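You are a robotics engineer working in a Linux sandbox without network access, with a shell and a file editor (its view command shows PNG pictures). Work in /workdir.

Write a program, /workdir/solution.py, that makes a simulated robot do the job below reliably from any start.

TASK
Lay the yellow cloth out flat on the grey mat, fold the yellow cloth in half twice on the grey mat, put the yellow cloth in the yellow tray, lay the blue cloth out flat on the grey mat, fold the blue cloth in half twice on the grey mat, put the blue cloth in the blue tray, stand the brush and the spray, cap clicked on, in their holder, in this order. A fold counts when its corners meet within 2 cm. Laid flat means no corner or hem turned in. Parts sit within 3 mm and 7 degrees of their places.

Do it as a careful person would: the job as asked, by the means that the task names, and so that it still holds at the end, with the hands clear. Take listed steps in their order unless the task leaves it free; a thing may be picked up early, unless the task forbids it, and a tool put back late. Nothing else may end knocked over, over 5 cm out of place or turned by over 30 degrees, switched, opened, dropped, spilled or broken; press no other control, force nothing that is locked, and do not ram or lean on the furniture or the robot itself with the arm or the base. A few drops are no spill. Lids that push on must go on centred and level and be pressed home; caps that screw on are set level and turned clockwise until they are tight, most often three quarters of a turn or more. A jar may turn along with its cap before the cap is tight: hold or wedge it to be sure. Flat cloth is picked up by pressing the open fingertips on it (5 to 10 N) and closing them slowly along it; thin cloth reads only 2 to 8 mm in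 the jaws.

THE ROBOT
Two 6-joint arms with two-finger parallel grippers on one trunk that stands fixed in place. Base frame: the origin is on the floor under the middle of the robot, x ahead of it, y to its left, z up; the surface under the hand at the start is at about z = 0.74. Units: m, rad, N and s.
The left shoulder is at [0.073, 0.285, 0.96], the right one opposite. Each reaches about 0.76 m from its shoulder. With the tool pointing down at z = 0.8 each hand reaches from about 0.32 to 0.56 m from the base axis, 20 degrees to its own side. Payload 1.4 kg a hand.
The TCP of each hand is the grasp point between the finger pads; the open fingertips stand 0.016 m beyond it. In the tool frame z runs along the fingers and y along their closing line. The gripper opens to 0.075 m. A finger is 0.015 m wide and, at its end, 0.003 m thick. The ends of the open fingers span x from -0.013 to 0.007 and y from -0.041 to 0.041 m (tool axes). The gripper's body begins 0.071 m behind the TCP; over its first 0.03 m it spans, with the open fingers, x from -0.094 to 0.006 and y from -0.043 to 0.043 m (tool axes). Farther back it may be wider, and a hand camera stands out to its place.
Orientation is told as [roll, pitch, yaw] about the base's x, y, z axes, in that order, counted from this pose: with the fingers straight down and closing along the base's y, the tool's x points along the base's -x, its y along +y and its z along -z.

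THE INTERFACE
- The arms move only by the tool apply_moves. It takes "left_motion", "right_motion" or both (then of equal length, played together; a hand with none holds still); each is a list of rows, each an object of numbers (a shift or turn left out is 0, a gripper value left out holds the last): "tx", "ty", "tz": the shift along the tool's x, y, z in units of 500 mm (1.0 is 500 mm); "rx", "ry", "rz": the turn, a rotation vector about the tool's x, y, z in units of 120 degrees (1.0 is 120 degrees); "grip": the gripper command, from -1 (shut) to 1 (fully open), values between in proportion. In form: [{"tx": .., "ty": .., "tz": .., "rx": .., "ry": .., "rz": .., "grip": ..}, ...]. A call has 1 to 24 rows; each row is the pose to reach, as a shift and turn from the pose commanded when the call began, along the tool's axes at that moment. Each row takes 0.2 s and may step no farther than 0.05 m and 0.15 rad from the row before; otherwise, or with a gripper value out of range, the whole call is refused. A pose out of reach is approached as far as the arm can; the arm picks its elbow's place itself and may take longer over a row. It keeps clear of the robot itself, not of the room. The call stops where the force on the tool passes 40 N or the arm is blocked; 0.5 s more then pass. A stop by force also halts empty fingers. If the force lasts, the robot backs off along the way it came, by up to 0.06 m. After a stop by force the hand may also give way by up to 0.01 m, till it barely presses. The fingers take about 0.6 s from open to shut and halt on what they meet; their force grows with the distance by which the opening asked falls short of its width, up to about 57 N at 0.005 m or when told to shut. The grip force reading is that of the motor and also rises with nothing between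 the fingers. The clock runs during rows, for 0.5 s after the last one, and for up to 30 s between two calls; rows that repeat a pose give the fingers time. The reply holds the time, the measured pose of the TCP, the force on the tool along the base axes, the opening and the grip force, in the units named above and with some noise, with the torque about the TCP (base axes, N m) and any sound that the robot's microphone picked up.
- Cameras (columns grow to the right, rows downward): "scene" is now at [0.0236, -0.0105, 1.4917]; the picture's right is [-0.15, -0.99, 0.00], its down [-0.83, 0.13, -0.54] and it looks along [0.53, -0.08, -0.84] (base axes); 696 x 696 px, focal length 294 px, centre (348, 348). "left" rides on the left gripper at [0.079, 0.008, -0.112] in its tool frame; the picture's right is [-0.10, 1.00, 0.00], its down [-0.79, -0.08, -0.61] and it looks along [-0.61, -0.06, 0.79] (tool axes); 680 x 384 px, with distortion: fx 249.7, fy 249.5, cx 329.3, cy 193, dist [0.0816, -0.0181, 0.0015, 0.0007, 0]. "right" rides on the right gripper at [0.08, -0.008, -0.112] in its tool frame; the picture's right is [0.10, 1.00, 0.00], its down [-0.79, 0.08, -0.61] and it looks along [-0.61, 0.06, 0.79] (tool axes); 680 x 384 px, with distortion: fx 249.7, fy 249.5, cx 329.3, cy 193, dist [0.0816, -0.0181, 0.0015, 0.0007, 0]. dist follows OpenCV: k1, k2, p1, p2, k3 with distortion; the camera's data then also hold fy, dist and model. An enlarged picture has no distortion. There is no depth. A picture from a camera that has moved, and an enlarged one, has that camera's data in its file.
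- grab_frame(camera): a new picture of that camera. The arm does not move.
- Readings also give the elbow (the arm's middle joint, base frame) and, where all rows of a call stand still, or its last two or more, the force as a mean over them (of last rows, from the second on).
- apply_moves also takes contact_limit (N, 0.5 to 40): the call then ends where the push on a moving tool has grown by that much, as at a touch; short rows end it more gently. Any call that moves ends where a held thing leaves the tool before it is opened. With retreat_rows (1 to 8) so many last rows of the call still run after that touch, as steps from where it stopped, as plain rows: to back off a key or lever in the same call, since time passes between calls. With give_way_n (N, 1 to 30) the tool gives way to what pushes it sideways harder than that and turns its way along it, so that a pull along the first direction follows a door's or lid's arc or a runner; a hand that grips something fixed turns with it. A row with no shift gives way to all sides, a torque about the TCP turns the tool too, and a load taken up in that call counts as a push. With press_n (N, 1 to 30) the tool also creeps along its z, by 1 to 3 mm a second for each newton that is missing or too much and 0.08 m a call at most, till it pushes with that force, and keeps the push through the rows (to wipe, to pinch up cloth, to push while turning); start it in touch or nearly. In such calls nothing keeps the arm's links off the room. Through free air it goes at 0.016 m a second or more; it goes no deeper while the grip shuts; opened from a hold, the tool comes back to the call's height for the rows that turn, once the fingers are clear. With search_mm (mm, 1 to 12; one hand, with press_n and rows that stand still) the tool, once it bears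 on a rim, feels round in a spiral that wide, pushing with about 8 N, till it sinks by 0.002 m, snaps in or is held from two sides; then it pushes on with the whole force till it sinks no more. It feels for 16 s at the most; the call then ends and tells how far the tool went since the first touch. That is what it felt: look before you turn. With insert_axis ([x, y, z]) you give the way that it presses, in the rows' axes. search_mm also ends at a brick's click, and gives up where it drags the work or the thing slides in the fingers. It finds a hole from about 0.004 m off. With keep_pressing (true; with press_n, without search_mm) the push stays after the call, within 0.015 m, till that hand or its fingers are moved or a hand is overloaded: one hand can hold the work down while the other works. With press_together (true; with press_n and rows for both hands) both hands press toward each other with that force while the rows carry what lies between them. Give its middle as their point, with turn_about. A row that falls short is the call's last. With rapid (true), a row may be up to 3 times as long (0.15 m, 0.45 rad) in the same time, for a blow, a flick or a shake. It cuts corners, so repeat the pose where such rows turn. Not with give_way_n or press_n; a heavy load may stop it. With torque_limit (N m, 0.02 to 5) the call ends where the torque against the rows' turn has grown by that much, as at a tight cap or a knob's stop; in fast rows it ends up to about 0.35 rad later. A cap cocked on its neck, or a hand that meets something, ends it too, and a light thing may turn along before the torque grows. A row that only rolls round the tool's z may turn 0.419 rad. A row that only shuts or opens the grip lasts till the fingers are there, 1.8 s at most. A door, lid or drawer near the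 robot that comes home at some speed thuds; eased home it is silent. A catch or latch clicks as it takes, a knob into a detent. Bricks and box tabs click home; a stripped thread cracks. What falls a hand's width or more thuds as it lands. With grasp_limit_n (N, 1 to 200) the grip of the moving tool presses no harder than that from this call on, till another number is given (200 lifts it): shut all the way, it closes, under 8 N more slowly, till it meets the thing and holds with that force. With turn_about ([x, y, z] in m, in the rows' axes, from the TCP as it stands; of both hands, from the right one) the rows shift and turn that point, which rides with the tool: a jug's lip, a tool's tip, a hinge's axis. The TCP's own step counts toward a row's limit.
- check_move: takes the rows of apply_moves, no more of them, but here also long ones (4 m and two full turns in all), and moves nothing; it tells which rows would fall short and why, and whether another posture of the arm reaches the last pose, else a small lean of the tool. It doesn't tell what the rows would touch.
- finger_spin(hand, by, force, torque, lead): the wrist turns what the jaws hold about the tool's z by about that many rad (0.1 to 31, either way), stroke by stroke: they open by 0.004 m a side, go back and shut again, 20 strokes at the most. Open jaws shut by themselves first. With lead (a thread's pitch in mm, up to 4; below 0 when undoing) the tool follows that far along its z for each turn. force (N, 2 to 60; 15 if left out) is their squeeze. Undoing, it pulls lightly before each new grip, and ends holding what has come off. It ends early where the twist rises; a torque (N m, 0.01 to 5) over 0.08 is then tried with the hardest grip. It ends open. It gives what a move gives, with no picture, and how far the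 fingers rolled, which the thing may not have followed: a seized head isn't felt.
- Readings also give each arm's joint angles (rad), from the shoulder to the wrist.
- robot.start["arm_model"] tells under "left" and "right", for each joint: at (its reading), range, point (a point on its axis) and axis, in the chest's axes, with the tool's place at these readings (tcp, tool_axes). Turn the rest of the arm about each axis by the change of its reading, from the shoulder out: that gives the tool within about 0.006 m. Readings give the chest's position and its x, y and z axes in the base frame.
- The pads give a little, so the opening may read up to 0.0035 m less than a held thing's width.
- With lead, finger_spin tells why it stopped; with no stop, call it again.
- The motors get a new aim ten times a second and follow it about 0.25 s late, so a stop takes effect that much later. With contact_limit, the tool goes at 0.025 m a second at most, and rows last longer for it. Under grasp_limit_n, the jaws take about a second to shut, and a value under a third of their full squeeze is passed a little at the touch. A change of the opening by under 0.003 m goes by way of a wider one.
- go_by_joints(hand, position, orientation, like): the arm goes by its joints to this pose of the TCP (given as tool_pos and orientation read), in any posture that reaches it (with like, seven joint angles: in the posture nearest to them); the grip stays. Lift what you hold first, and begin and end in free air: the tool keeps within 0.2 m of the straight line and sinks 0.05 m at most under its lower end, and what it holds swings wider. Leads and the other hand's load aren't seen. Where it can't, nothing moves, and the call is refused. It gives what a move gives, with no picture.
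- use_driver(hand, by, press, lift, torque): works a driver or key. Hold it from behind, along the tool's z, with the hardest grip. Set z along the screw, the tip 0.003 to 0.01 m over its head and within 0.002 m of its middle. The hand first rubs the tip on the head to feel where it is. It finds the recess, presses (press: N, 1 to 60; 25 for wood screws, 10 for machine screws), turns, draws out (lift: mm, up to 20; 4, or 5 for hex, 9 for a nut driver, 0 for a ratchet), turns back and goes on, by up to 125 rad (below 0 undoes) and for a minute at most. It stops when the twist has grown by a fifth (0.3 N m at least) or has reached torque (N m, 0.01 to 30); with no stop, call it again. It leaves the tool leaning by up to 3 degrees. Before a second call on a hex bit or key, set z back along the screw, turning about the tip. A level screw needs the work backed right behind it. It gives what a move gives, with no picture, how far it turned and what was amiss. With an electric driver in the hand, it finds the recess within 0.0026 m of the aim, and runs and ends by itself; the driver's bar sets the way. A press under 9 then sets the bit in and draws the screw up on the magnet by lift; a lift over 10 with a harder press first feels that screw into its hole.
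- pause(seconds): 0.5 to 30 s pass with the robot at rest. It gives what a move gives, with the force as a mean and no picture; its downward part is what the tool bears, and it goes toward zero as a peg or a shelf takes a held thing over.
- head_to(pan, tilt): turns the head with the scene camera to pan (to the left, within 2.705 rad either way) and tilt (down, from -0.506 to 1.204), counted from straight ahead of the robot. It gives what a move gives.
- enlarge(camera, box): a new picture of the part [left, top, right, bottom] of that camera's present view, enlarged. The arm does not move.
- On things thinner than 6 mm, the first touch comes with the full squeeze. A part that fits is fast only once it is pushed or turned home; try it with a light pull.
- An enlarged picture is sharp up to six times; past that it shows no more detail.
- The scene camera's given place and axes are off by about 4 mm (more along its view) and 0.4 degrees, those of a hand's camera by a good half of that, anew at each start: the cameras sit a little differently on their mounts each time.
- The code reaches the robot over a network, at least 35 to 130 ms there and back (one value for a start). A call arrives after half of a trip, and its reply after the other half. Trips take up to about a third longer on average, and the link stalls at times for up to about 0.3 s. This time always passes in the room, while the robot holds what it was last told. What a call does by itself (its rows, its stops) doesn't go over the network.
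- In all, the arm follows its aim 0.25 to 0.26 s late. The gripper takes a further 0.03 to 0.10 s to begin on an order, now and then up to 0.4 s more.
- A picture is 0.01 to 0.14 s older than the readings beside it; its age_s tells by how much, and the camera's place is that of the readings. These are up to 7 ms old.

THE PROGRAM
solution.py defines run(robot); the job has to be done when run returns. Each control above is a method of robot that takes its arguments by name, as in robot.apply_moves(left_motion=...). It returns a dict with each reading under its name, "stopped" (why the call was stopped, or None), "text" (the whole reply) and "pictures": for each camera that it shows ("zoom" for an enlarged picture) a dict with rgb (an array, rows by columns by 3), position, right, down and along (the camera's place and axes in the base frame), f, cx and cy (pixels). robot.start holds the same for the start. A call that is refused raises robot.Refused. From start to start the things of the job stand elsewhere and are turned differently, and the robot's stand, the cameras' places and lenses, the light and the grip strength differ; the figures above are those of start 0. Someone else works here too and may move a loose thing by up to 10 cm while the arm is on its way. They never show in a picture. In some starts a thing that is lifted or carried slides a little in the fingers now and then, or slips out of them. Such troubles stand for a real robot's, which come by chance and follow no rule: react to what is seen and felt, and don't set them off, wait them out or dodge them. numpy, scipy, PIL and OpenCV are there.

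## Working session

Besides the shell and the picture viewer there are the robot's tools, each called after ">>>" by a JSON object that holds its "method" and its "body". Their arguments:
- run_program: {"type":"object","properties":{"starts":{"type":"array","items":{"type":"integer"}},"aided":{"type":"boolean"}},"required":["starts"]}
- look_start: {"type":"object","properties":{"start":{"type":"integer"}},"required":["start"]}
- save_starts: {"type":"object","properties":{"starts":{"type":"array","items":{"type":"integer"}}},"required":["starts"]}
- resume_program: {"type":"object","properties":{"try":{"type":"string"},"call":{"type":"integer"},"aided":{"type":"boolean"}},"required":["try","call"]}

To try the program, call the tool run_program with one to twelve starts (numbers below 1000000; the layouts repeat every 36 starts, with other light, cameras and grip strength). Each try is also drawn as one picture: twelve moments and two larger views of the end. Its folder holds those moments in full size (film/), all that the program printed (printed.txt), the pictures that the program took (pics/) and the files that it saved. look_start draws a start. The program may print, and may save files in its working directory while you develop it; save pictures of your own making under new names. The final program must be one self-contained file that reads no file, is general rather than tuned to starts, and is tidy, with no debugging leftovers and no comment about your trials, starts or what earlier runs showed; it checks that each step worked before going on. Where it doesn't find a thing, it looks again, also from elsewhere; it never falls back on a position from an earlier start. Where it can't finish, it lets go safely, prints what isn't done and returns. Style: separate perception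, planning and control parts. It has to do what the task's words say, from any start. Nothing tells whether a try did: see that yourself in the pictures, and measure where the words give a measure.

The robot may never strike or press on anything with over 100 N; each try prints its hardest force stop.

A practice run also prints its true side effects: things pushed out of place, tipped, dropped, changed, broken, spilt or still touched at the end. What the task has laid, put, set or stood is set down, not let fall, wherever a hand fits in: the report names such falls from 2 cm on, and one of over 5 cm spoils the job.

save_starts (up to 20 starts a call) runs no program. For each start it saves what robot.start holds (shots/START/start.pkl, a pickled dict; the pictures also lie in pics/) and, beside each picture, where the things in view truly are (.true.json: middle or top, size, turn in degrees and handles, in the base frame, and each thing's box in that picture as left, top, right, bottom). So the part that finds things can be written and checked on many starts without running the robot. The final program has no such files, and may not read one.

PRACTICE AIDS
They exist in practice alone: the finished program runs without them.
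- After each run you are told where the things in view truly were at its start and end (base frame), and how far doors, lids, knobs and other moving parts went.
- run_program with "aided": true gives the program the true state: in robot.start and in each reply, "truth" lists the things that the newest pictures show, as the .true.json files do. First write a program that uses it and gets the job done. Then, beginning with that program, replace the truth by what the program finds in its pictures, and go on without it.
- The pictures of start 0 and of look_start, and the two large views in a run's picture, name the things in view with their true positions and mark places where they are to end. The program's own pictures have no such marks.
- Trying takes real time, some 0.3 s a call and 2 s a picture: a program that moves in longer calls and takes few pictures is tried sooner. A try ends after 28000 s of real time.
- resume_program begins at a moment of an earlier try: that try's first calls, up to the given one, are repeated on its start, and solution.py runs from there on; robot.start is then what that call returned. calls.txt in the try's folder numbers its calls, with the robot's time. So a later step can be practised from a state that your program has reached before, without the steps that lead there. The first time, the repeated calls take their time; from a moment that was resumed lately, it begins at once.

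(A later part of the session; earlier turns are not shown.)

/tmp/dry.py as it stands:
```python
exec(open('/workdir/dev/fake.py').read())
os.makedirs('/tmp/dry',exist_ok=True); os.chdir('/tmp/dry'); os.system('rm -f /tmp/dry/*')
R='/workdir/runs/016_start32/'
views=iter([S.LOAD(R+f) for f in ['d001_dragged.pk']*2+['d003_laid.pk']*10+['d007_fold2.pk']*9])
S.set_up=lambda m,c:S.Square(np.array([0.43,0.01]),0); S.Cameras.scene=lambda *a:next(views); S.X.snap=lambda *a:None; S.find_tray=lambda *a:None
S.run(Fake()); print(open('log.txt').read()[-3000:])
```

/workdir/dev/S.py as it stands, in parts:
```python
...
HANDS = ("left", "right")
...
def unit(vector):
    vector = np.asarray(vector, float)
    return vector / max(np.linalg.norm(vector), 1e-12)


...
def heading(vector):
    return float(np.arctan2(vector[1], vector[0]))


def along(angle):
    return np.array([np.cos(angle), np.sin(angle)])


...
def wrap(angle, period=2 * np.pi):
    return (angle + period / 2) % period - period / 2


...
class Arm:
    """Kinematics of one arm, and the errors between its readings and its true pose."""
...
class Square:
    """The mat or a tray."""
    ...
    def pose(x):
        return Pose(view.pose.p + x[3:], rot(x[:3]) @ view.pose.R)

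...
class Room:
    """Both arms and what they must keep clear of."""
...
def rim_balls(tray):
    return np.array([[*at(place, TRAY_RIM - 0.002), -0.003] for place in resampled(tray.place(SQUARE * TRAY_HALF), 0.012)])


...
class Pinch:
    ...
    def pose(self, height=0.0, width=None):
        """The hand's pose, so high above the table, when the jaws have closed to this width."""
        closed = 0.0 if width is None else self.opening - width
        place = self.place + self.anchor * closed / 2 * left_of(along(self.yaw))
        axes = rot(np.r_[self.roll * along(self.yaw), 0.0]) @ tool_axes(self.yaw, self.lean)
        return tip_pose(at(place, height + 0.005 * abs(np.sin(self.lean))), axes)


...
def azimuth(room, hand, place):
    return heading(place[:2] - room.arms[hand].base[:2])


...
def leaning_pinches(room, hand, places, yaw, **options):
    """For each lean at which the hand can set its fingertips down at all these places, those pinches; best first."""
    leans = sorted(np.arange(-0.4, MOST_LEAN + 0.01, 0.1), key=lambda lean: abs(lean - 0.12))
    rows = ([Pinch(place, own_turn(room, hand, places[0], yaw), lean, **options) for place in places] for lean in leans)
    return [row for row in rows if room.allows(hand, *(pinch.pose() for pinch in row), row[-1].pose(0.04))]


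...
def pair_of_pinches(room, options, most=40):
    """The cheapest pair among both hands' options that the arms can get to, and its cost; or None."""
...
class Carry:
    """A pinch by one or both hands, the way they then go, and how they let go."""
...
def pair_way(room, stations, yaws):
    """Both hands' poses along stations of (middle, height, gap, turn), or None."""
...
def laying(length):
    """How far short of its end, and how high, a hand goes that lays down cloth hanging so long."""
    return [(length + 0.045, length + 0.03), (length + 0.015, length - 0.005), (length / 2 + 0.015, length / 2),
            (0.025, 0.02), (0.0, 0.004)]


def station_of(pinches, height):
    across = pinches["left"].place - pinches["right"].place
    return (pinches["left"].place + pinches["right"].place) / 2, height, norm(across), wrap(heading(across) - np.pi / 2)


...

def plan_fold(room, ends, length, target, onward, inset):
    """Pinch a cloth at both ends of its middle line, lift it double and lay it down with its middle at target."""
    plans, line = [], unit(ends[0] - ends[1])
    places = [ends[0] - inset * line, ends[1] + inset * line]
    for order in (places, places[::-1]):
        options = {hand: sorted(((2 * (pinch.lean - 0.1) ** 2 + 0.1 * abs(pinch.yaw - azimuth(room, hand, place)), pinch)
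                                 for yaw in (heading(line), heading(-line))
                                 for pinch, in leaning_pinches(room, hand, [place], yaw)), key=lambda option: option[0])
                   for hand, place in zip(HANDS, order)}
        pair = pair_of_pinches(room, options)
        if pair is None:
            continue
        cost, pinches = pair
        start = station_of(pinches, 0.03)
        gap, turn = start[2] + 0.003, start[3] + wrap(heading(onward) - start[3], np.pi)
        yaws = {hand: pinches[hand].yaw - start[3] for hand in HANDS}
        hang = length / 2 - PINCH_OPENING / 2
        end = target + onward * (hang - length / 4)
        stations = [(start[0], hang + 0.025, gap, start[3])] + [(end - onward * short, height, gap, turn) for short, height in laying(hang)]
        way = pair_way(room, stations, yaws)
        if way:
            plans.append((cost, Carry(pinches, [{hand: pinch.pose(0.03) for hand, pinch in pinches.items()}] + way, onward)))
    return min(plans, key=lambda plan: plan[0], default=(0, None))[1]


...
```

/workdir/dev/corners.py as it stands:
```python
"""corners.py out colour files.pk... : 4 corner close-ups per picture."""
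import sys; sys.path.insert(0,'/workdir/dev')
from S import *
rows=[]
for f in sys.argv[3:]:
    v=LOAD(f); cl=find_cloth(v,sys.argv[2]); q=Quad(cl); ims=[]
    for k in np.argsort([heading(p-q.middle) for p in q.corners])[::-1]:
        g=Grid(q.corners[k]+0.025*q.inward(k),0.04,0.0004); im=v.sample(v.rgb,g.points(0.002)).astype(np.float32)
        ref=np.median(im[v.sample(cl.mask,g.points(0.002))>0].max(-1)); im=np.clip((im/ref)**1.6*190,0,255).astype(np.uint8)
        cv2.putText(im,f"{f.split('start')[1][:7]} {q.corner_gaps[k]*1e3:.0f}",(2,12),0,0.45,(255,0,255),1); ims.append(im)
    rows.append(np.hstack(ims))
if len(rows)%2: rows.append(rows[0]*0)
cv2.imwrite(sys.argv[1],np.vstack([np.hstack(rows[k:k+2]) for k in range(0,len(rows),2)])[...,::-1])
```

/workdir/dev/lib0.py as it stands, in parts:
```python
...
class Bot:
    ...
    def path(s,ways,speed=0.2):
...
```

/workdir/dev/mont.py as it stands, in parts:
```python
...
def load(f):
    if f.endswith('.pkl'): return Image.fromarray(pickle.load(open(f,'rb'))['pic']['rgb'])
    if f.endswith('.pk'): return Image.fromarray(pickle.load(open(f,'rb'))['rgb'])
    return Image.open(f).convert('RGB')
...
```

```bash
cd /workdir; grep -h "RES" runs/018_*/log.txt | head -0; for d in runs/018_*; do echo $d; grep "RES" $d/log.txt | cut -c5-140; done; python3 dev/corners.py /tmp/c.png yellow $(ls runs/018_start{0,9,11,14}/d*_dragged.pk runs/017_start{12,14,15,2}/d*_dragged.pk)
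```

```text
runs/018_start0
yellow F shake 1 way 1 area 588 588 before [3, 5, 2, 16] after [2, 14, 3, 19] hem 9 w [2.3, 2.2]
yellow F shake 0 way -1 area 588 610 before [3, 19, 2, 14] after [12, 10, 6, 9] hem 7 w [1.7, 1.8]
yellow C shake 1 way 1 area 610 632 before [6, 9, 12, 10] after [1, 6, 8, 9] hem 3 w [2.3, 2.2]
yellow C shake 1 way 1 area 632 538 before [1, 6, 8, 9] after [5, 4, 8, 9] hem 7 w [2.2, 1.9]
yellow B shake 1 way 1 area 538 474 before [5, 4, 8, 9] after [18, 16, 8, 14] hem 11 w [2.4, 1.8]
runs/018_start1
blue C shake 1 way 1 area 577 520 before [15, 22, 0, 5] after [5, 6, 1, 5] hem 4 w [1.6, 1.7]
blue C shake 1 way -1 area 520 586 before [1, 5, 5, 6] after [2, 5, 4, 3] hem 2 w [1.7, 1.6]
blue B shake 1 way 1 area 586 611 before [4, 3, 2, 5] after [29, 13, 5, 13] hem 17 w [2.1, 2.0]
blue F shake 1 way -1 area 611 593 before [5, 13, 29, 13] after [18, 15, 27, 9] hem 14 w [1.9, 1.8]
blue D shake 1 way 1 area 593 495 before [27, 9, 18, 15] after [18, 2, 7, 13] hem 7 w [2.0, 2.0]
runs/018_start11
yellow F shake 1 way -1 area 608 620 before [16, 1, 1, 21] after [18, 5, 1, 14] hem 8 w [2.1, 1.6]
yellow C shake 0 way -1 area 620 483 before [18, 5, 1, 14] after [21, 1, 0, 13] hem 22 w [1.8, 1.8]
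yellow C shake 0 way -1 area 483 377 before [21, 1, 0, 13] after [3, 13, 2, 11] hem 10 w [1.9, 1.9]
yellow F shake 1 way 1 area 377 612 before [2, 11, 3, 13] after [16, 6, 17, 7] hem 12 w [2.3, 1.8]
yellow C shake 0 way 1 area 612 623 before [16, 6, 17, 7] after [6, 2, 15, 6] hem 2 w [1.7, 2.0]
yellow D shake 1 way 1 area 623 469 before [6, 2, 15, 6] after [4, 6, 15, 7] hem 5 w [2.1, 2.3]
runs/018_start14
yellow F shake 1 way -1 area 609 613 before [5, 3, 1, 23] after [10, 7, 1, 11] hem 5 w [1.7, 1.8]
yellow D shake 1 way -1 area 613 591 before [1, 10, 11, 7] after [2, 7, 10, 6] hem 9 w [1.6, 1.8]
yellow F shake 1 way -1 area 591 353 before [2, 7, 10, 6] after [124, 7, 23, 37] hem 87 w [0.0, 1.6]
yellow C shake 0 way -1 area 353 393 before [7, 37, 124, 23] after [9, 105, 4, 20] hem 81 w [1.8, 1.7]
yellow C shake 0 way 1 area 393 457 before [9, 4, 105, 20] after [6, 4, 6, 17] hem 8 w [1.6, 1.5]
yellow B shake 1 way 1 area 457 411 before [6, 4, 6, 17] after [11, 3, 10, 19] hem 17 w [2.4, 2.2]
runs/018_start21
blue B shake 1 way -1 area 242 194 before [20, 8, 21, 8] after [9, 29, 31, 8] hem 46 w [1.8, 2.1]
blue F shake 0 way 1 area 194 506 before [31, 29, 29, 31] after [25, 7, 15, 16] hem 16 w [1.6, 2.5]
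blue E shake 1 way -1 area 506 554 before [15, 16, 25, 7] after [14, 3, 10, 11] hem 14 w [1.9, 1.8]
blue B shake 1 way -1 area 554 596 before [14, 3, 10, 11] after [15, 2, 9, 23] hem 12 w [1.9, 1.4]
blue E shake 0 way -1 area 596 564 before [15, 2, 9, 23] after [18, 8, 8, 20] hem 16 w [2.4, 2.4]
blue F shake 1 way -1 area 564 270 before [18, 8, 8, 20] after [7, 11, 9, 43] hem 19 w [2.4, 0.0]
runs/018_start24
blue C shake 0 way -1 area 426 580 before [11, 10, 20, 15] after [6, 1, 24, 1] hem 14 w [2.1, 2.1]
blue D shake 1 way -1 area 580 514 before [6, 1, 24, 1] after [13, 12, 18, 4] hem 13 w [2.3, 1.8]
blue E shake 0 way -1 area 514 530 before [13, 12, 18, 4] after [7, 1, 19, 1] hem 29 w [2.2, 1.8]
blue F shake 0 way 1 area 530 592 before [19, 1, 7, 1] after [18, 1, 19, 7] hem 15 w [2.0, 1.3]
blue D shake 0 way -1 area 592 568 before [19, 7, 18, 1] after [32, 8, 9, 5] hem 23 w [2.1, 1.9]
blue B shake 0 way 1 area 568 590 before [9, 5, 32, 8] after [14, 9, 20, 10] hem 15 w [1.6, 1.8]
runs/018_start3
yellow E shake 0 way -1 area 599 543 before [6, 4, 11, 18] after [6, 1, 1, 13] hem 7 w [2.3, 1.9]
yellow D shake 1 way 1 area 543 404 before [1, 13, 6, 1] after [7, 21, 33, 31] hem 24 w [0.0, 2.7]
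yellow B shake 1 way 1 area 404 495 before [7, 21, 33, 31] after [4, 22, 29, 8] hem 20 w [2.8, 2.9]
runs/018_start31
blue B shake 0 way -1 area 332 418 before [28, 18, 12, 10] after [45, 9, 8, 6] hem 22 w [2.0, 2.6]
blue C shake 1 way 1 area 418 540 before [8, 6, 45, 9] after [2, 10, 7, 18] hem 7 w [1.6, 2.2]
blue D shake 1 way -1 area 519 595 before [10, 9, 11, 15] after [23, 4, 4, 8] hem 21 w [6.9, 1.8]
blue C shake 1 way -1 area 595 504 before [23, 4, 4, 8] after [5, 1, 7, 5] hem 14 w [1.6, 1.9]
blue D shake 1 way -1 area 504 468 before [5, 1, 7, 5] after [1, 7, 7, 4] hem 4 w [2.3, 1.9]
blue F shake 0 way 1 area 468 505 before [7, 4, 1, 7] after [4, 5, 12, 6] hem 10 w [1.9, 1.8]
runs/018_start34
blue E shake 1 way -1 area 584 702 before [26, 0, 15, 0] after [58, 21, 218, 26] hem 156 w [2.1, 2.3]
blue D shake 1 way -1 area 702 596 before [58, 21, 218, 26] after [3, 3, 3, 3] hem 46 w [2.0, 1.9]
blue B shake 1 way -1 area 596 432 before [1, 3, 3, 1] after [4, 0, 11, 7] hem 10 w [2.1, 1.7]
blue B shake 0 way 1 area 432 571 before [11, 7, 4, 0] after [1, 11, 5, 8] hem 10 w [1.9, 1.8]
blue E shake 1 way 1 area 571 625 before [1, 11, 5, 8] after [5, 1, 15, 6] hem 14 w [1.6, 1.8]
blue E shake 0 way 1 area 625 592 before [5, 1, 15, 6] after [7, 1, 17, 5] hem 17 w [2.2, 1.8]
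runs/018_start4
blue D shake 1 way -1 area 598 520 before [13, 1, 28, 9] after [3, 4, 4, 5] hem 7 w [2.0, 1.8]
blue F shake 0 way -1 area 520 460 before [3, 4, 4, 5] after [11, 7, 21, 8] hem 30 w [1.8, 1.9]
blue D shake 1 way -1 area 460 482 before [11, 7, 21, 8] after [3, 12, 4, 6] hem 13 w [2.4, 1.8]
blue F shake 0 way 1 area 482 588 before [4, 6, 3, 12] after [13, 3, 25, 14] hem 20 w [2.3, 2.0]
blue C shake 1 way -1 area 588 494 before [25, 14, 13, 3] after [8, 2, 8, 0] hem 8 w [1.7, 2.1]
blue B shake 1 way 1 area 494 603 before [8, 0, 8, 2] after [7, 6, 35, 9] hem 24 w [1.7, 1.9]
runs/018_start8
yellow F shake 0 way 1 area 553 616 before [4, 22, 20, 24] after [2, 12, 19, 11] hem 7 w [0.2, 1.9]
yellow D shake 0 way 1 area 616 583 before [2, 12, 19, 11] after [6, 25, 17, 11] hem 16 w [1.6, 2.0]
yellow F shake 0 way 1 area 583 323 before [6, 25, 17, 11] after [97, 6, 9, 77] hem 68 w [0.1, 1.7]
yellow E shake 1 way -1 area 323 469 before [9, 77, 97, 6] after [6, 18, 6, 1] hem 12 w [2.0, 1.4]
runs/018_start9
yellow F shake 1 way -1 area 592 233 before [18, 5, 9, 18] after [21, 21, 21, 21] hem 31 w [1.9, 0.2]
yellow D shake 1 way -1 area 233 262 before [50, 21, 21, 50] after [11, 4, 12, 1] hem 22 w [1.4, 4.0]
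yellow F shake 1 way -1 area 262 329 before [11, 4, 12, 1] after [13, 1, 6, 13] hem 15 w [1.6, 1.9]
yellow C shake 0 way -1 area 329 473 before [6, 13, 13, 1] after [22, 4, 5, 4] hem 20 w [2.0, 2.3]
yellow C shake 0 way 1 area 473 424 before [5, 4, 22, 4] after [1, 32, 9, 7] hem 22 w [1.8, 1.2]
yellow B shake 1 way -1 area 424 503 before [9, 7, 1, 32] after [22, 0, 13, 18] hem 11 w [1.9, 2.0]
```

View /tmp/c.png

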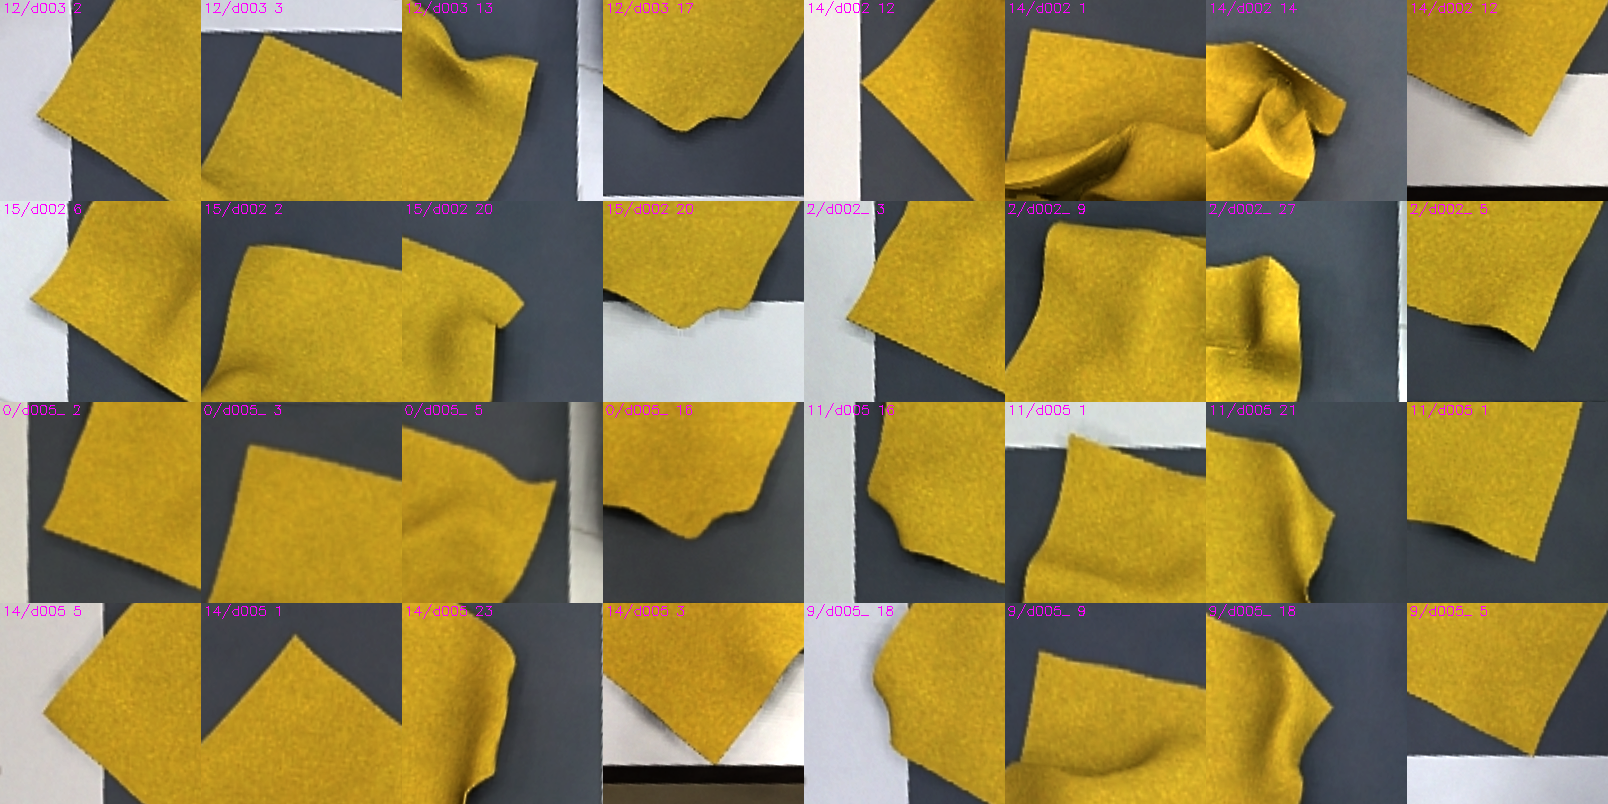

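```bash
cd /workdir; for s in 9 21 24 31 3 8; do echo "== $s"; grep -n -B2 -A2 "   !" runs/018_start$s/log.txt | grep -v "left the tool" | grep -B2 -A1 "   !" | cut -c1-260 | head -24; done
```

```text
== 9
15- landed l [0.45  0.209] z=0.5 tilt=0.1 w=40.1 g=0 F=[-2.  0.  8.] | r [0.342 0.046] z=-0.5 tilt=-0.6 w=39.8 g=0 F=[-1. -1.  9.] t=68.8 #63 miss [[-0.1, -0.5], [-1.1, -2.0]]
16- closed False l [0.449 0.206] z=1.2 tilt=-0.6 w=1.9 g=54 F=[-3.  1.  7.] | r [0.346 0.049] z=-0.7 tilt=0.2 w=1.8 g=2 F=[-1.  0.  8.] t=71.2 #64
18:   ! 68 apply_moves stopped in row 2 (right hand): the force on the tool passed its limit at 40 N (the readings are from after the stop); the commanded pose is now the measured one []
19- carried l [0.416 0.117] z=21.1 tilt=-10.9 w=1.9 g=54 F=[ 4. -2. -0.] | r [ 0.412 -0.046] z=11.6 tilt=10.0 w=0.2 g=42 F=[ 8.  3. -2.] t=78.2 #69
--
27- landed l [0.538 0.161] z=0.8 tilt=-0.5 w=45.8 g=0 F=[-5.  2. 10.] | r [0.387 0.127] z=0.3 tilt=-0.3 w=46.1 g=0 F=[-0. -2. 10.] t=98.3 #88 miss [[-2.7, -0.8], [-1.0, -1.2]]
28- closed False l [0.541 0.161] z=1.1 tilt=-0.3 w=1.9 g=54 F=[-4.  2.  9.] | r [0.389 0.129] z=0.5 tilt=-0.3 w=6.7 g=24 F=[-3. -5.  8.] t=105.3 #89
29:   ! 93 apply_moves left hand out of reach, approached as far as the arm can row 3 (row 3: the arm is stretched; short by 0.024 m and 0.0 rad) []
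30- carried l [0.457 0.102] z=19.6 tilt=2.4 w=1.4 g=54 F=[ 7. -2. -1.] | r [ 0.439 -0.038] z=9.7 tilt=0.8 w=4.0 g=8 F=[ 7.  3. -2.] t=113.3 #94
--
41- landed l [0.374 0.102] z=1.0 tilt=0.7 w=39.7 g=0 F=[-3.  1. 11.] t=142.3 #122 miss [[-2.0, 2.1]]
42- closed False l [0.378 0.099] z=0.7 tilt=-0.2 w=1.7 g=54 F=[-0. -0. 11.] t=144.7 #123
43:   ! 126 apply_moves left hand out of reach, approached as far as the arm can row 3 (row 3: the arm is stretched; short by 0.022 m and 0.0 rad) []
44- carried l [0.417 0.097] z=12.7 tilt=-16.6 w=1.6 g=54 F=[ 6. -1. -2.] | r [ 0.413 -0.023] z=15.1 tilt=16.8 w=1.9 g=54 F=[-4. -1. -1.] t=153.0 #127
45:   ! 133 apply_moves right hand out of reach, approached as far as the arm can row 3 (row 3: the arm would meet the other arm; short by 0.013 m and 0.035 rad) []
46- pressed l [0.388 0.091] z=2.5 tilt=0.0 w=1.6 g=54 F=[-2.  2. 10.] | r [ 0.388 -0.021] z=3.2 tilt=-0.4 w=1.9 g=54 F=[ 0. -1.  6.] t=158.2 #133
--
73- landed l [0.399 0.147] z=1.0 tilt=0.1 w=40.0 g=0 F=[1. 0. 7.] | r [ 0.369 -0.065] z=-0.3 tilt=0.1 w=39.9 g=0 F=[ 0. -1.  5.] t=231.4 #194 miss [[0.1, 1.0], [0.6, -1.9]]
74- closed False l [0.398 0.143] z=0.6 tilt=-0.7 w=2.0 g=54 F=[0. 1. 6.] | r [ 0.372 -0.061] z=0.0 tilt=1.1 w=1.8 g=54 F=[-3. -0.  4.] t=233.7 #195
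75:   ! 199 apply_moves left hand out of reach, approached as far as the arm can row 3 (row 3: the arm is stretched; short by 0.007 m and 0.0 rad) []
76- carried l [0.441 0.128] z=18.2 tilt=-5.2 w=1.9 g=54 F=[ 4. -1. -1.] | r [ 0.425 -0.061] z=7.3 tilt=2.5 w=2.0 g=54 F=[ 8.  2. -2.] t=241.4 #200
== 21
18- landed l [0.428 0.169] z=1.8 tilt=-0.1 w=40.1 g=0 F=[ 0. -2. 12.] t=79.6 #70 miss [[0.1, -1.1]]
19- closed False l [0.424 0.164] z=1.7 tilt=-1.7 w=1.9 g=7 F=[-7.  0. 12.] t=81.9 #71
20:   ! 74 apply_moves right hand out of reach, approached as far as the arm can row 3 (row 3: the arm is stretched; short by 0.009 m and 0.0 rad) []
21- carried l [0.374 0.13 ] z=14.2 tilt=-17.0 w=1.8 g=5 F=[ 3.  1. -1.] | r [0.376 0.042] z=12.4 tilt=-11.4 w=2.1 g=8 F=[ 4.  2. -0.] t=89.6 #75
--
49- landed l [0.311 0.19 ] z=0.6 tilt=0.5 w=40.2 g=0 F=[1. 1. 8.] | r [ 0.32  -0.015] z=-0.2 tilt=-0.2 w=40.2 g=1 F=[ 0. -0.  6.] t=169.0 #143 miss [[-1.5, 0.4], [0.7, -1.7]]
50- closed False l [0.316 0.188] z=0.7 tilt=-0.3 w=2.0 g=55 F=[-1. -0.  7.] | r [ 0.321 -0.014] z=-0.2 tilt=0.2 w=1.4 g=21 F=[-1. -1.  7.] t=175.9 #144
51:   ! 148 apply_moves right hand out of reach, approached as far as the arm can row 3 (row 3: the arm is stretched; short by 0.02 m and 0.0 rad) []
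52- carried l [0.376 0.172] z=16.1 tilt=-3.5 w=1.9 g=56 F=[ 5. -1. -2.] | r [ 0.367 -0.008] z=8.6 tilt=1.8 w=1.4 g=21 F=[ 6.  3. -3.] t=183.4 #149
--
73- landed r [ 0.315 -0.019] z=-0.3 tilt=-0.2 w=39.8 g=0 F=[3. 2. 8.] t=237.7 #200 miss [[3.3, -0.9]]
74- closed False r [ 0.314 -0.014] z=-0.2 tilt=1.2 w=2.2 g=4 F=[-0.  1.  8.] t=240.1 #201
76:   ! 204 apply_moves stopped in row 2 (right hand): the force on the tool passed its limit at 40 N (the readings are from after the stop); the commanded pose is now the measured one []
77- carried l [0.356 0.163] z=16.7 tilt=-10.0 w=2.4 g=17 F=[ 7. -2. -3.] | r [0.354 0.001] z=10.8 tilt=9.4 w=0.0 g=43 F=[ 7.  4. -2.] t=246.6 #205
== 24
25- landed l [0.431 0.107] z=-0.8 tilt=-0.3 w=45.7 g=0 F=[1. 1. 7.] | r [ 0.44 -0.09] z=-0.1 tilt=0.2 w=46.4 g=0 F=[-2. -0.  8.] t=103.2 #86 miss [[-1.6, 0.4], [-0.5, -1.6]]
26- closed False l [0.433 0.107] z=-1.5 tilt=0.3 w=2.3 g=57 F=[-2.  2.  7.] | r [ 0.438 -0.09 ] z=-0.0 tilt=0.4 w=6.4 g=15 F=[-2. -0.  9.] t=105.6 #87
27:   ! 91 apply_moves right hand out of reach, approached as far as the arm can row 3 (row 3: the arm is stretched; short by 0.01 m and 0.0 rad) []
28- carried l [0.504 0.101] z=23.8 tilt=1.2 w=2.3 g=57 F=[1. 0. 2.] | r [ 0.511 -0.097] z=32.5 tilt=-3.3 w=1.8 g=57 F=[1. 0. 3.] t=113.4 #92
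29- pressed l [0.471 0.101] z=-0.9 tilt=-0.3 w=2.3 g=57 F=[-4.  2.  7.] | r [ 0.477 -0.098] z=5.5 tilt=-1.0 w=1.8 g=57 F=[-4. -2. 10.] t=118.4 #98
30:   ! 99 apply_moves stopped in row 2 (right hand): the force on the tool passed its limit at 40 N (the readings are from after the stop); the commanded pose is now the measured one []
31- spread l [0.471 0.1  ] z=6.3 tilt=0.4 w=11.2 g=0 F=[-6.  3.  1.] | r [ 0.473 -0.099] z=0.8 tilt=-0.5 w=11.5 g=0 F=[0. 0. 0.] t=119.4 #99 [[0.433, 0.099], [0.433, -0.099]]
== 31
27- carried l [0.462 0.229] z=22.4 tilt=-0.0 w=1.6 g=55 F=[-6. -0.  2.] | r [0.464 0.04 ] z=23.8 tilt=-4.3 w=2.2 g=55 F=[-10.  -9.   1.] t=108.6 #88
28- pressed l [0.491 0.229] z=6.1 tilt=-0.0 w=1.6 g=55 F=[-2. -1. 13.] | r [0.491 0.037] z=1.2 tilt=-0.1 w=2.2 g=55 F=[-3. -0.  9.] t=113.3 #94
29:   ! 95 apply_moves stopped in row 2 (left hand): the force on the tool passed its limit at 40 N (the readings are from after the stop); the commanded pose is now the measured one []
30- spread l [0.493 0.231] z=2.5 tilt=-0.1 w=11.8 g=0 F=[ 2. -1.  1.] | r [0.495 0.042] z=2.9 tilt=-0.3 w=11.4 g=0 F=[5. 2. 0.] t=114.3 #95 [[0.528, 0.233], [0.528, 0.035]]
--
54- landed l [0.409 0.245] z=1.2 tilt=0.2 w=46.4 g=0 F=[ 2. -0.  8.] | r [0.385 0.032] z=-0.5 tilt=0.1 w=45.6 g=0 F=[2. 2. 9.] t=182.1 #150 miss [[1.4, -1.3], [-1.4, -0.1]]
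55- closed False l [0.402 0.245] z=1.3 tilt=-1.3 w=1.9 g=55 F=[1. 1. 8.] | r [0.384 0.032] z=-0.5 tilt=0.5 w=2.0 g=55 F=[-0.  0.  7.] t=184.5 #151
56:   ! 155 apply_moves right hand out of reach, approached as far as the arm can row 3 (row 3: the arm is stretched; short by 0.018 m and 0.0 rad) []
57- carried l [0.448 0.248] z=16.4 tilt=-1.3 w=1.6 g=56 F=[ 7. -3. -2.] | r [0.453 0.027] z=19.1 tilt=-5.2 w=1.9 g=55 F=[-0.  1. -0.] t=191.8 #156
--
65- landed l [0.386 0.261] z=0.5 tilt=0.1 w=46.4 g=0 F=[0. 1. 8.] | r [0.405 0.048] z=-0.3 tilt=0.2 w=46.1 g=1 F=[ 0. -0.  7.] t=211.0 #175 miss [[0.0, -1.5], [-1.0, 0.8]]
66- closed False l [0.384 0.261] z=0.7 tilt=-0.2 w=2.3 g=8 F=[2. 1. 7.] | r [0.406 0.049] z=-0.0 tilt=-0.2 w=1.9 g=55 F=[5. 3. 7.] t=213.4 #176
67:   ! 180 apply_moves right hand out of reach, approached as far as the arm can row 3 (row 3: the arm is stretched; short by 0.02 m and 0.0 rad) []
68- carried l [0.445 0.251] z=14.6 tilt=-1.7 w=2.3 g=8 F=[ 5. -1. -2.] | r [0.454 0.025] z=23.0 tilt=-5.5 w=1.9 g=55 F=[6. 7. 0.] t=220.7 #181
== 3
8- carried l [0.536 0.051] z=43.1 tilt=-8.0 w=2.2 g=21 F=[10. -4. -2.] t=52.1 #47
9- pressed l [0.56  0.005] z=4.2 tilt=0.0 w=2.2 g=22 F=[-8.  6. 10.] t=56.9 #52
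10:   ! 53 apply_moves left hand out of reach, approached as far as the arm can row 7 (row 7: the arm is stretched; short by 0.004 m and 0.0 rad) []
11- spread l [ 0.543 -0.006] z=-41.0 tilt=5.1 w=35.3 g=0 F=[0. 1. 1.] t=58.9 #53 [[0.563, -0.028]]
--
44-pair [0.3568 0.0318] [ 0.5942 -0.0184] 0.96 0.52 0.245
45-carry hangE 0.01 6 {'left': ([0.374, 0.055], -18, 0.2), 'right': ([0.583, 0.008], 16, 0.6)}
46:   ! 132 apply_moves stopped in row 13 (left hand): the arm was blocked (arm near the other arm); the commanded pose is now the measured one []
47-Traceback (most recent call last):
== 8
62- landed l [0.346 0.03 ] z=0.7 tilt=0.0 w=39.9 g=0 F=[-1.  3.  9.] | r [ 0.43  -0.093] z=0.2 tilt=0.4 w=40.4 g=0 F=[1. 0. 5.] t=198.9 #168 miss [[-0.5, -0.6], [-1.9, 0.2]]
63- closed False l [0.346 0.029] z=0.9 tilt=0.0 w=2.0 g=12 F=[-2.  3.  8.] | r [ 0.43  -0.093] z=0.2 tilt=0.3 w=1.4 g=52 F=[-0. -0.  7.] t=201.3 #169
64:   ! 173 apply_moves left hand out of reach, approached as far as the arm can row 5 (row 5: the arm is stretched; short by 0.004 m and 0.0 rad) []
65- carried l [0.429 0.115] z=12.9 tilt=-1.0 w=2.0 g=11 F=[ 4. -2. -1.] | r [ 0.434 -0.044] z=15.3 tilt=0.5 w=1.4 g=52 F=[ 6.  5. -1.] t=210.5 #174
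--
80- closed False r [0.406 0.089] z=-0.7 tilt=-1.7 w=2.4 g=13 F=[ 0. -0. 13.] t=249.9 #211
82- carried l [0.545 0.108] z=46.6 tilt=-5.3 w=1.9 g=52 F=[1. 0. 1.] | r [0.433 0.081] z=49.7 tilt=-30.2 w=0.0 g=0 F=[-2. -4. -0.] t=252.1 #213
83:   ! 214 apply_moves left hand out of reach, approached as far as the arm can row 9 (row 9: the arm would meet the other arm; short by 0.011 m and 0.122 rad) []
84:   ! 217 apply_moves left hand out of reach, approached as far as the arm can row 1 (row 1: the arm would meet the other arm; short by 0.007 m and 0.07 rad) []
85:   ! 218 apply_moves left hand out of reach, approached as far as the arm can row 1 (row 1: the arm would meet the other arm; short by 0.02 m and 0.07 rad) []
86:   ! 219 apply_moves left hand out of reach, approached as far as the arm can row 2 (row 2: the arm would meet the other arm; short by 0.014 m and 0.122 rad) []
87- pressed l [0.416 0.099] z=19.1 tilt=-6.0 w=1.9 g=52 F=[-2.  1.  1.] | r [ 0.382 -0.028] z=3.1 tilt=-2.1 w=0.0 g=0 F=[3. 3. 1.] t=257.3 #219
```

```bash
cd /workdir; grep -c MISSED runs/018_*/log.txt | tr '\n' ' '; grep -c " closed" runs/018_*/log.txt | tr '\n' ' '; echo; cat dev/dry.py; cat dev/fake.py | head -120; cat build.py; python3 - <<'E'
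import json,glob
for n in range(36):
    f=f'shots/{n}/pics/000_scene.true.json'
    try: t=json.load(open(f))
    except Exception as e: print(n,e); continue
    if n==0: print(t)
E
```

```text
runs/018_start0/log.txt:3 runs/018_start1/log.txt:3 runs/018_start11/log.txt:1 runs/018_start14/log.txt:2 runs/018_start21/log.txt:2 runs/018_start24/log.txt:1 runs/018_start3/log.txt:0 runs/018_start31/log.txt:1 runs/018_start34/log.txt:1 runs/018_start4/log.txt:2 runs/018_start8/log.txt:2 runs/018_start9/log.txt:1 runs/018_start0/log.txt:9 runs/018_start1/log.txt:9 runs/018_start11/log.txt:8 runs/018_start14/log.txt:9 runs/018_start21/log.txt:9 runs/018_start24/log.txt:8 runs/018_start3/log.txt:4 runs/018_start31/log.txt:9 runs/018_start34/log.txt:8 runs/018_start4/log.txt:9 runs/018_start8/log.txt:10 runs/018_start9/log.txt:8 
exec(open('/workdir/dev/fake.py').read())
no=sys.argv[2]; d=f'/tmp/dry_start{no}'; os.makedirs(d,exist_ok=True); os.chdir(d); os.system(f'rm -f {d}/*')
R='/workdir/runs/'
first=[glob.glob(R+f'010_start{no}/d00*_{n}.pk')[0] for n in ('yellow','blue','items')]
views=iter([S.LOAD(f) for f in first+[R+'017_start0/d002_dragged.pk']+[R+'017_start0/d006_laid.pk']*20])
S.set_up=lambda m,c:(setattr(m,'truth',{}),S.Square(np.array([0.433,0.01]),0))[1]; S.Cameras.scene=lambda *a:next(views); S.Cameras.whole=lambda *a:None; S.X.snap=lambda *a:None
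if len(sys.argv)>3: S.BLUE=(0,)
S.run(Fake()); os.system("grep -vE '^ (landed|closed|pressed|spread|carried)' log.txt | cut -c1-200 | tail -40")
"""Offline dry run: a perfect fake robot that replays saved scene pictures; only catches coding errors."""
import sys,os,pickle,glob,importlib.util,numpy as np
spec=importlib.util.spec_from_file_location('sol','/workdir/solution.py'); S=importlib.util.module_from_spec(spec); sys.modules['sol']=S; spec.loader.exec_module(S)
from scipy.spatial.transform import Rotation
class Fake:
    def __init__(s):
        s.P={h:S.parking_pose(h) for h in S.HANDS}; s.w=dict.fromkeys(S.HANDS,0.075); s.t=0; s.start=s.reply(); s.start['pictures']={'scene':{'f':float(sys.argv[1]) if len(sys.argv)>1 else 290.0}}
    def reply(s):
        r={'time_s':round(s.t,1),'stopped':None,'text':''}
        for h,p in s.P.items(): r.update({h+'_tool_pos':p.p,h+'_orientation':Rotation.from_matrix(p.R@S.POINTING_DOWN).as_euler('xyz'),h+'_gripper_width':max(s.w[h],0.0015),h+'_gripper_force':0,h+'_force':[0,0,0]})
        return r
    def apply_moves(s,rapid=False,**k):
        for h in S.HANDS:
            p0=s.P[h]
            for r in k.get(h+'_motion',[]):
                p=S.Pose(p0.p+p0.R@np.array([r['tx'],r['ty'],r['tz']])*0.5,p0.R@S.rot(np.array([r['rx'],r['ry'],r['rz']])*np.radians(120)))
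                f=3 if rapid else 1
                assert S.norm(p.p-s.P[h].p)<0.05*f and S.norm(S.rot_vector(p.R.T@s.P[h].R))<0.15*f,'row too long'
                s.P[h]=p; s.w[h]=(r['grip']+1)/2*0.075
        s.t+=0.5+0.2*max(len(v) for n,v in k.items() if 'motion' in n); return s.reply()
"""build.py [experiment.py] | build.py final : concatenates src/ into solution.py (and dev/S.py for offline use)."""
import glob,sys,re
src=''.join(open(f).read() for f in sorted(glob.glob('/workdir/src/*.py')))
dbg=open('/workdir/dev/dbg.py').read()
open('/workdir/dev/S.py','w').write(src+dbg)
if len(sys.argv)>1 and sys.argv[1]=='final':
    out=''.join(l for l in src.splitlines(True) if not re.match(r'\s*(DBG|SAVE)\(',l) and '#DEV' not in l).rstrip()+'\n'
else:
    out=src+dbg+''.join(open(f).read() for f in sys.argv[1:])
compile(out,'solution.py','exec')
open('/workdir/solution.py','w').write(out)
{'time_s': 0.0, 'things': [{'name': 'yellow cloth', 'centre': [0.34, 0.263, 0.753], 'corners': [[0.404, 0.321, 0.741], [0.24, 0.305, 0.741], [0.278, 0.147, 0.741], [0.448, 0.195, 0.743]], 'top_z': 0.79, 'box': [194, 373, 272, 457]}, {'name': 'grey mat', 'top': [0.433, 0.01, 0.74], 'size': [0.33, 0.33], 'yaw': -90.0}, {'name': 'yellow tray', 'top': [0.573, 0.282, 0.744], 'size': [0.17, 0.17], 'yaw': -90.0}, {'name': 'blue cloth', 'centre': [0.4, -0.291, 0.752], 'corners': [[0.379, -0.209, 0.741], [0.322, -0.205, 0.749], [0.405, -0.37, 0.742], [0.502, -0.332, 0.77]], 'top_z': 0.786, 'box': [398, 330, 451, 392]}, {'name': 'blue tray', 'top': [0.573, -0.262, 0.744], 'size': [0.17, 0.17], 'yaw': -90.0}, {'name': 'screen spray', 'centre': [0.371, -0.538, 0.786], 'size': [0.032, 0.032, 0.092], 'yaw': -27.0, 'tilt': 0, 'foot_top_z': [0.74, 0.832], 'box': [502, 345, 526, 368]}, {'name': 'dust brush',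 'centre': [0.495, -0.501, 0.787], 'size': [0.026, 0.026, 0.094], 'yaw': 123.0, 'tilt': 0, 'foot_top_z': [0.74, 0.834], 'box': [476, 309, 495, 333]}, {'name': 'spray cap', 'centre': [0.325, -0.314, 0.754], 'size': [0.024, 0.024, 0.029], 'yaw': 64.0, 'tilt': 0, 'foot_top_z': [0.74, 0.769], 'box': [435, 380, 446, 392]}, {'name': 'parcel box right front ear', 'centre': [0.297, -0.701, 0.741], 'handles': [[0.302, -0.678, 0.741]], 'moves': 'turns', 'axis': [1.0, 0.0, 0.0], 'pivot': [0.297, -0.73, 0.741], 'now': -0.0, 'shut_open': [90.0, 0.0], 'box': [560, 371, 588, 386]}, {'name': 'parcel box inner wall', 'centre': [0.418, -0.648, 0.741], 'handles': [[0.418, -0.633, 0.741]], 'moves': 'turns', 'axis': [1.0, 0.0, 0.0], 'pivot': [0.418, -0.672, 0.741], 'now': -0.0, 'shut_open': [90.0, 0.0], 'box': [515, 320, 559, 373]}, {'name': 'mended phone', 'centre': [0.468, -0.565, 0.748], 'size': [0.112, 0.048, 0.016], 'yaw': -174.0, 'tilt': 0, 'foot_top_z': [0.74, 0.756], 'box': [488, 318, 520, 351]}, {'name': 'parcel box wall top', 'centre': [0.418, -0.675, 0.741], 'moves': 'turns', 'axis': [1.0, 0.0, 0.0], 'pivot': [0.418, -0.679, 0.741], 'now': -0.0, 'shut_open': [90.0, 0.0], 'box': [529, 320, 561, 371]}, {'name': 'parcel box front wall', 'centre': [0.418, -0.703, 0.741], 'moves': 'turns', 'axis': [1.0, 0.0, 0.0], 'pivot': [0.418, -0.727, 0.741], 'now': -0.0, 'shut_open': [90.0, 0.0], 'box': [530, 317, 574, 372]}, {'name': 'parcel box right side', 'centre': [0.297, -0.793, 0.741], 'moves': 'turns', 'axis': [0.0, 1.0, 0.0], 'pivot': [0.321, -0.793, 0.741], 'now': 0.0, 'shut_open': [90.0, 0.0], 'box': [586, 364, 613, 384]}, {'name': 'parcel box', 'centre': [0.418, -0.793, 0.741], 'size': [0.193, 0.133, 0.003], 'yaw': -180.0, 'tilt': 0, 'foot_top_z': [0.74, 0.743], 'box': [544, 312, 613,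 365]}]}
```

```bash
cd /workdir; python3 - <<'E'
import re
s=open('src/45_clothplan.py').read()
a=s.index('def plan_fold(')
s=s[:a]+'''def fold_pinches(room, ends, insets, opening):
    """The best pair of pinches, closing across the line between these ends, and its cost; or None."""
    line = unit(ends[0] - ends[1])
    places = sorted([ends[0] - insets[0] * line, ends[1] + insets[1] * line], key=lambda place: -place[1])
    options = {hand: sorted(((2 * (pinch.lean - 0.1) ** 2 + 0.1 * abs(pinch.yaw - azimuth(room, hand, place)), pinch)
                             for yaw in (heading(line), heading(-line))
                             for pinch, in leaning_pinches(room, hand, [place], yaw, opening=opening)),
                            key=lambda option: option[0])
               for hand, place in zip(HANDS, places)}
    return pair_of_pinches(room, options)


def plan_fold(room, pinches, length, target, onward):
    """Lift a cloth double by pinches on its middle line and lay it down with its middle at target; or None."""
    start, pleat = station_of(pinches, 0.03), pinches["left"].opening / 2
    gap, turn = start[2] + 0.003, start[3] + wrap(heading(onward) - start[3], np.pi)
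    yaws = {hand: pinches[hand].yaw - start[3] for hand in HANDS}
    hang = length / 2 - pleat
    end = target + onward * (hang - length / 4)
    stations = [(start[0], hang + 0.025, gap, start[3])] + [(end - onward * short, height, gap, turn)
                                                            for short, height in laying(hang)]
    way = pair_way(room, stations + [(end + onward * (pleat + 0.008), 0.008, gap, turn)], yaws)
    return way and Carry(pinches, [{hand: pinch.pose(0.03) for hand, pinch in pinches.items()}] + way, onward)
'''
open('src/45_clothplan.py','w').write(s)
E
python3 build.py dev/xlib.py dev/e7.py
cat > /tmp/feas.py <<'E'
import sys,json,time; sys.path.insert(0,'/workdir/dev')
from S import *
mats=sorted({tuple([t for t in json.load(open(f'/workdir/shots/{n}/pics/000_scene.true.json'))['things'] if t['name']=='grey mat'][0]['top'][:2]) for n in range(36)})
print(mats)
arms={h:Arm(h) for h in HANDS}
for mm in [(0.383,0.01),(0.433,0.16),(0.483,0.16),(0.533,0.11),(0.533,-0.04),(0.433,0.01)]:
    mat=Square(np.array(mm),0); room=Room(arms,mat)
    for sg in (1,-1): room.things[sg]=rim_balls(Square(mat.place([0.142,0.272*sg]),0))
    c=np.array([mm[0]-0.01,np.clip(0,mm[1]-0.025,mm[1]+0.025)])
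    t=time.time(); p1=fold_pinches(room,[c+[0,0.125],c-[0,0.125]],(0.014,0.014),0.04); print(mm,'pinch1',p1 and round(p1[0],2),round(time.time()-t,2))
    for ang in (35,45,55,65,75,-35,-45,-55,-65,-75,125,135,-125,-135):
        u=along(np.radians(ang)); T=np.array([np.clip(0.44,mm[0]-0.02,mm[0]+0.02),np.clip(0,mm[1]-0.02,mm[1]+0.02)])
        t=time.time(); f1=plan_fold(room,p1[1],0.25,T,u); t1=time.time()-t
        t=time.time(); p2=fold_pinches(room,[T+0.0625*u,T-0.0625*u],(0.008,0.008),0.06); t2=time.time()-t
        f2=p2 and plan_fold(room,p2[1],0.25,T,np.array([1.0,0]))
        print('   ',ang,bool(f1),p2 and (round(p2[0],2),[(round(np.degrees(p.yaw)),round(float(p.lean),1)) for p in p2[1].values()]),bool(f2),round(t1,2),round(t2,2))
E
python3 /tmp/feas.py
```

```text
[(0.383, 0.01), (0.433, 0.01), (0.433, 0.06), (0.433, 0.11), (0.433, 0.16), (0.483, -0.04), (0.483, 0.01), (0.483, 0.06), (0.483, 0.11), (0.483, 0.16), (0.533, -0.04), (0.533, 0.01), (0.533, 0.11)]
(0.383, 0.01) pinch1 0.21 0.14
    35 True (np.float64(0.94), [(-145, 0.2), (35, 0.7)]) True 0.03 0.16
    45 True (np.float64(0.82), [(-135, 0.5), (45, 0.5)]) True 0.03 0.17
    55 True (np.float64(0.83), [(-125, 0.5), (55, 0.5)]) True 0.03 0.17
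    65 True (np.float64(0.83), [(-115, 0.5), (65, 0.5)]) True 0.05 0.16
    75 False (np.float64(0.83), [(-105, 0.5), (75, 0.5)]) True 0.16 0.13
    -35 True (np.float64(0.94), [(-35, 0.7), (145, 0.2)]) True 0.03 0.14
    -45 True (np.float64(0.82), [(-45, 0.5), (135, 0.5)]) True 0.02 0.18
    -55 True (np.float64(0.83), [(-55, 0.5), (125, 0.5)]) True 0.03 0.19
    -65 True (np.float64(0.83), [(-65, 0.5), (115, 0.5)]) True 0.06 0.19
    -75 False (np.float64(0.83), [(-75, 0.5), (105, 0.5)]) True 0.18 0.17
    125 False (np.float64(0.83), [(-55, 0.5), (125, 0.5)]) True 0.21 0.19
    135 False (np.float64(0.82), [(-45, 0.5), (135, 0.5)]) True 0.2 0.17
    -125 False (np.float64(0.83), [(-125, 0.5), (55, 0.5)]) True 0.18 0.12
    -135 False (np.float64(0.82), [(-135, 0.5), (45, 0.5)]) True 0.14 0.15
(0.433, 0.16) pinch1 0.23 0.13
    35 True (np.float64(1.02), [(35, -0.2), (35, 0.7)]) True 0.03 0.09
    45 True (np.float64(0.93), [(45, -0.3), (45, 0.6)]) True 0.04 0.11
    55 True (np.float64(0.81), [(55, -0.4), (55, 0.4)]) True 0.04 0.13
    65 True (np.float64(0.84), [(-115, 0.5), (65, 0.5)]) True 0.04 0.15
    75 True (np.float64(0.85), [(-105, 0.5), (75, 0.5)]) True 0.08 0.15
    -35 True None False 0.03 0.05
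    -45 True None False 0.04 0.07
    -55 True None False 0.04 0.06
    -65 True None False 0.05 0.07
    -75 False (np.float64(0.89), [(-75, 0.4), (105, 0.6)]) True 0.22 0.14
    125 True None False 0.04 0.07
    135 True None False 0.04 0.07
    -125 True (np.float64(0.81), [(55, -0.4), (55, 0.4)]) True 0.05 0.14
    -135 True (np.float64(0.93), [(45, -0.3), (45, 0.6)]) True 0.04 0.12
(0.483, 0.16) pinch1 0.31 0.14
    35 True None False 0.04 0.07
    45 True (np.float64(1.01), [(45, -0.2), (45, 0.7)]) True 0.04 0.11
    55 True (np.float64(0.82), [(55, -0.4), (55, 0.4)]) True 0.04 0.13
    65 True (np.float64(0.85), [(-115, 0.5), (65, 0.5)]) True 0.06 0.12
    75 False (np.float64(0.85), [(-105, 0.5), (75, 0.5)]) True 0.13 0.13
    -35 True None False 0.03 0.05
    -45 True None False 0.03 0.05
    -55 True None False 0.05 0.05
    -65 True None False 0.06 0.06
    -75 True None False 0.07 0.07
    125 True None False 0.04 0.06
    135 True None False 0.04 0.05
    -125 True (np.float64(0.82), [(55, -0.4), (55, 0.4)]) True 0.04 0.13
    -135 True (np.float64(1.01), [(45, -0.2), (45, 0.7)]) True 0.04 0.11
(0.533, 0.11) pinch1 0.42 0.13
    35 True None False 0.04 0.06
    45 True None False 0.04 0.07
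    55 True None False 0.05 0.08
    65 False (np.float64(0.95), [(-115, 0.2), (65, 0.7)]) True 0.15 0.11
    75 False (np.float64(0.86), [(-105, 0.5), (75, 0.5)]) True 0.12 0.1
    -35 True None False 0.03 0.04
    -45 True None False 0.03 0.04
    -55 True None False 0.05 0.04
    -65 True None False 0.05 0.04
    -75 True None False 0.08 0.04
    125 True None False 0.05 0.04
    135 True None False 0.03 0.03
    -125 True None False 0.03 0.05
    -135 True None False 0.03 0.04
(0.533, -0.04) pinch1 0.26 0.07
    35 True None False 0.02 0.03
    45 True None False 0.03 0.03
    55 True None False 0.04 0.04
    65 True None False 0.07 0.03
    75 True None False 0.11 0.04
    -35 True None False 0.04 0.06
    -45 True None False 0.04 0.04
    -55 True None False 0.04 0.04
    -65 True None False 0.08 0.04
    -75 True (np.float64(0.85), [(-75, 0.5), (105, 0.5)]) True 0.12 0.1
    125 True None False 0.05 0.03
    135 True None False 0.04 0.04
    -125 True None False 0.04 0.04
    -135 True None False 0.04 0.04
(0.433, 0.01) pinch1 0.22 0.15
    35 True None False 0.03 0.1
    45 True (np.float64(0.87), [(-135, 0.4), (45, 0.6)]) True 0.03 0.15
    55 True (np.float64(0.84), [(-125, 0.5), (55, 0.5)]) True 0.03 0.18
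    65 True (np.float64(0.84), [(-115, 0.5), (65, 0.5)]) True 0.03 0.17
    75 True (np.float64(0.84), [(-105, 0.5), (75, 0.5)]) True 0.08 0.15
    -35 True None False 0.03 0.1
    -45 True (np.float64(0.87), [(-45, 0.6), (135, 0.4)]) True 0.03 0.15
    -55 True (np.float64(0.84), [(-55, 0.5), (125, 0.5)]) True 0.02 0.14
    -65 True (np.float64(0.84), [(-65, 0.5), (115, 0.5)]) True 0.03 0.16
    -75 True (np.float64(0.84), [(-75, 0.5), (105, 0.5)]) True 0.07 0.16
    125 True (np.float64(0.84), [(-55, 0.5), (125, 0.5)]) True 0.04 0.17
    135 True (np.float64(0.87), [(-45, 0.6), (135, 0.4)]) True 0.03 0.11
    -125 True (np.float64(0.84), [(-125, 0.5), (55, 0.5)]) True 0.03 0.17
    -135 True (np.float64(0.87), [(-135, 0.4), (45, 0.6)]) True 0.03 0.14
```

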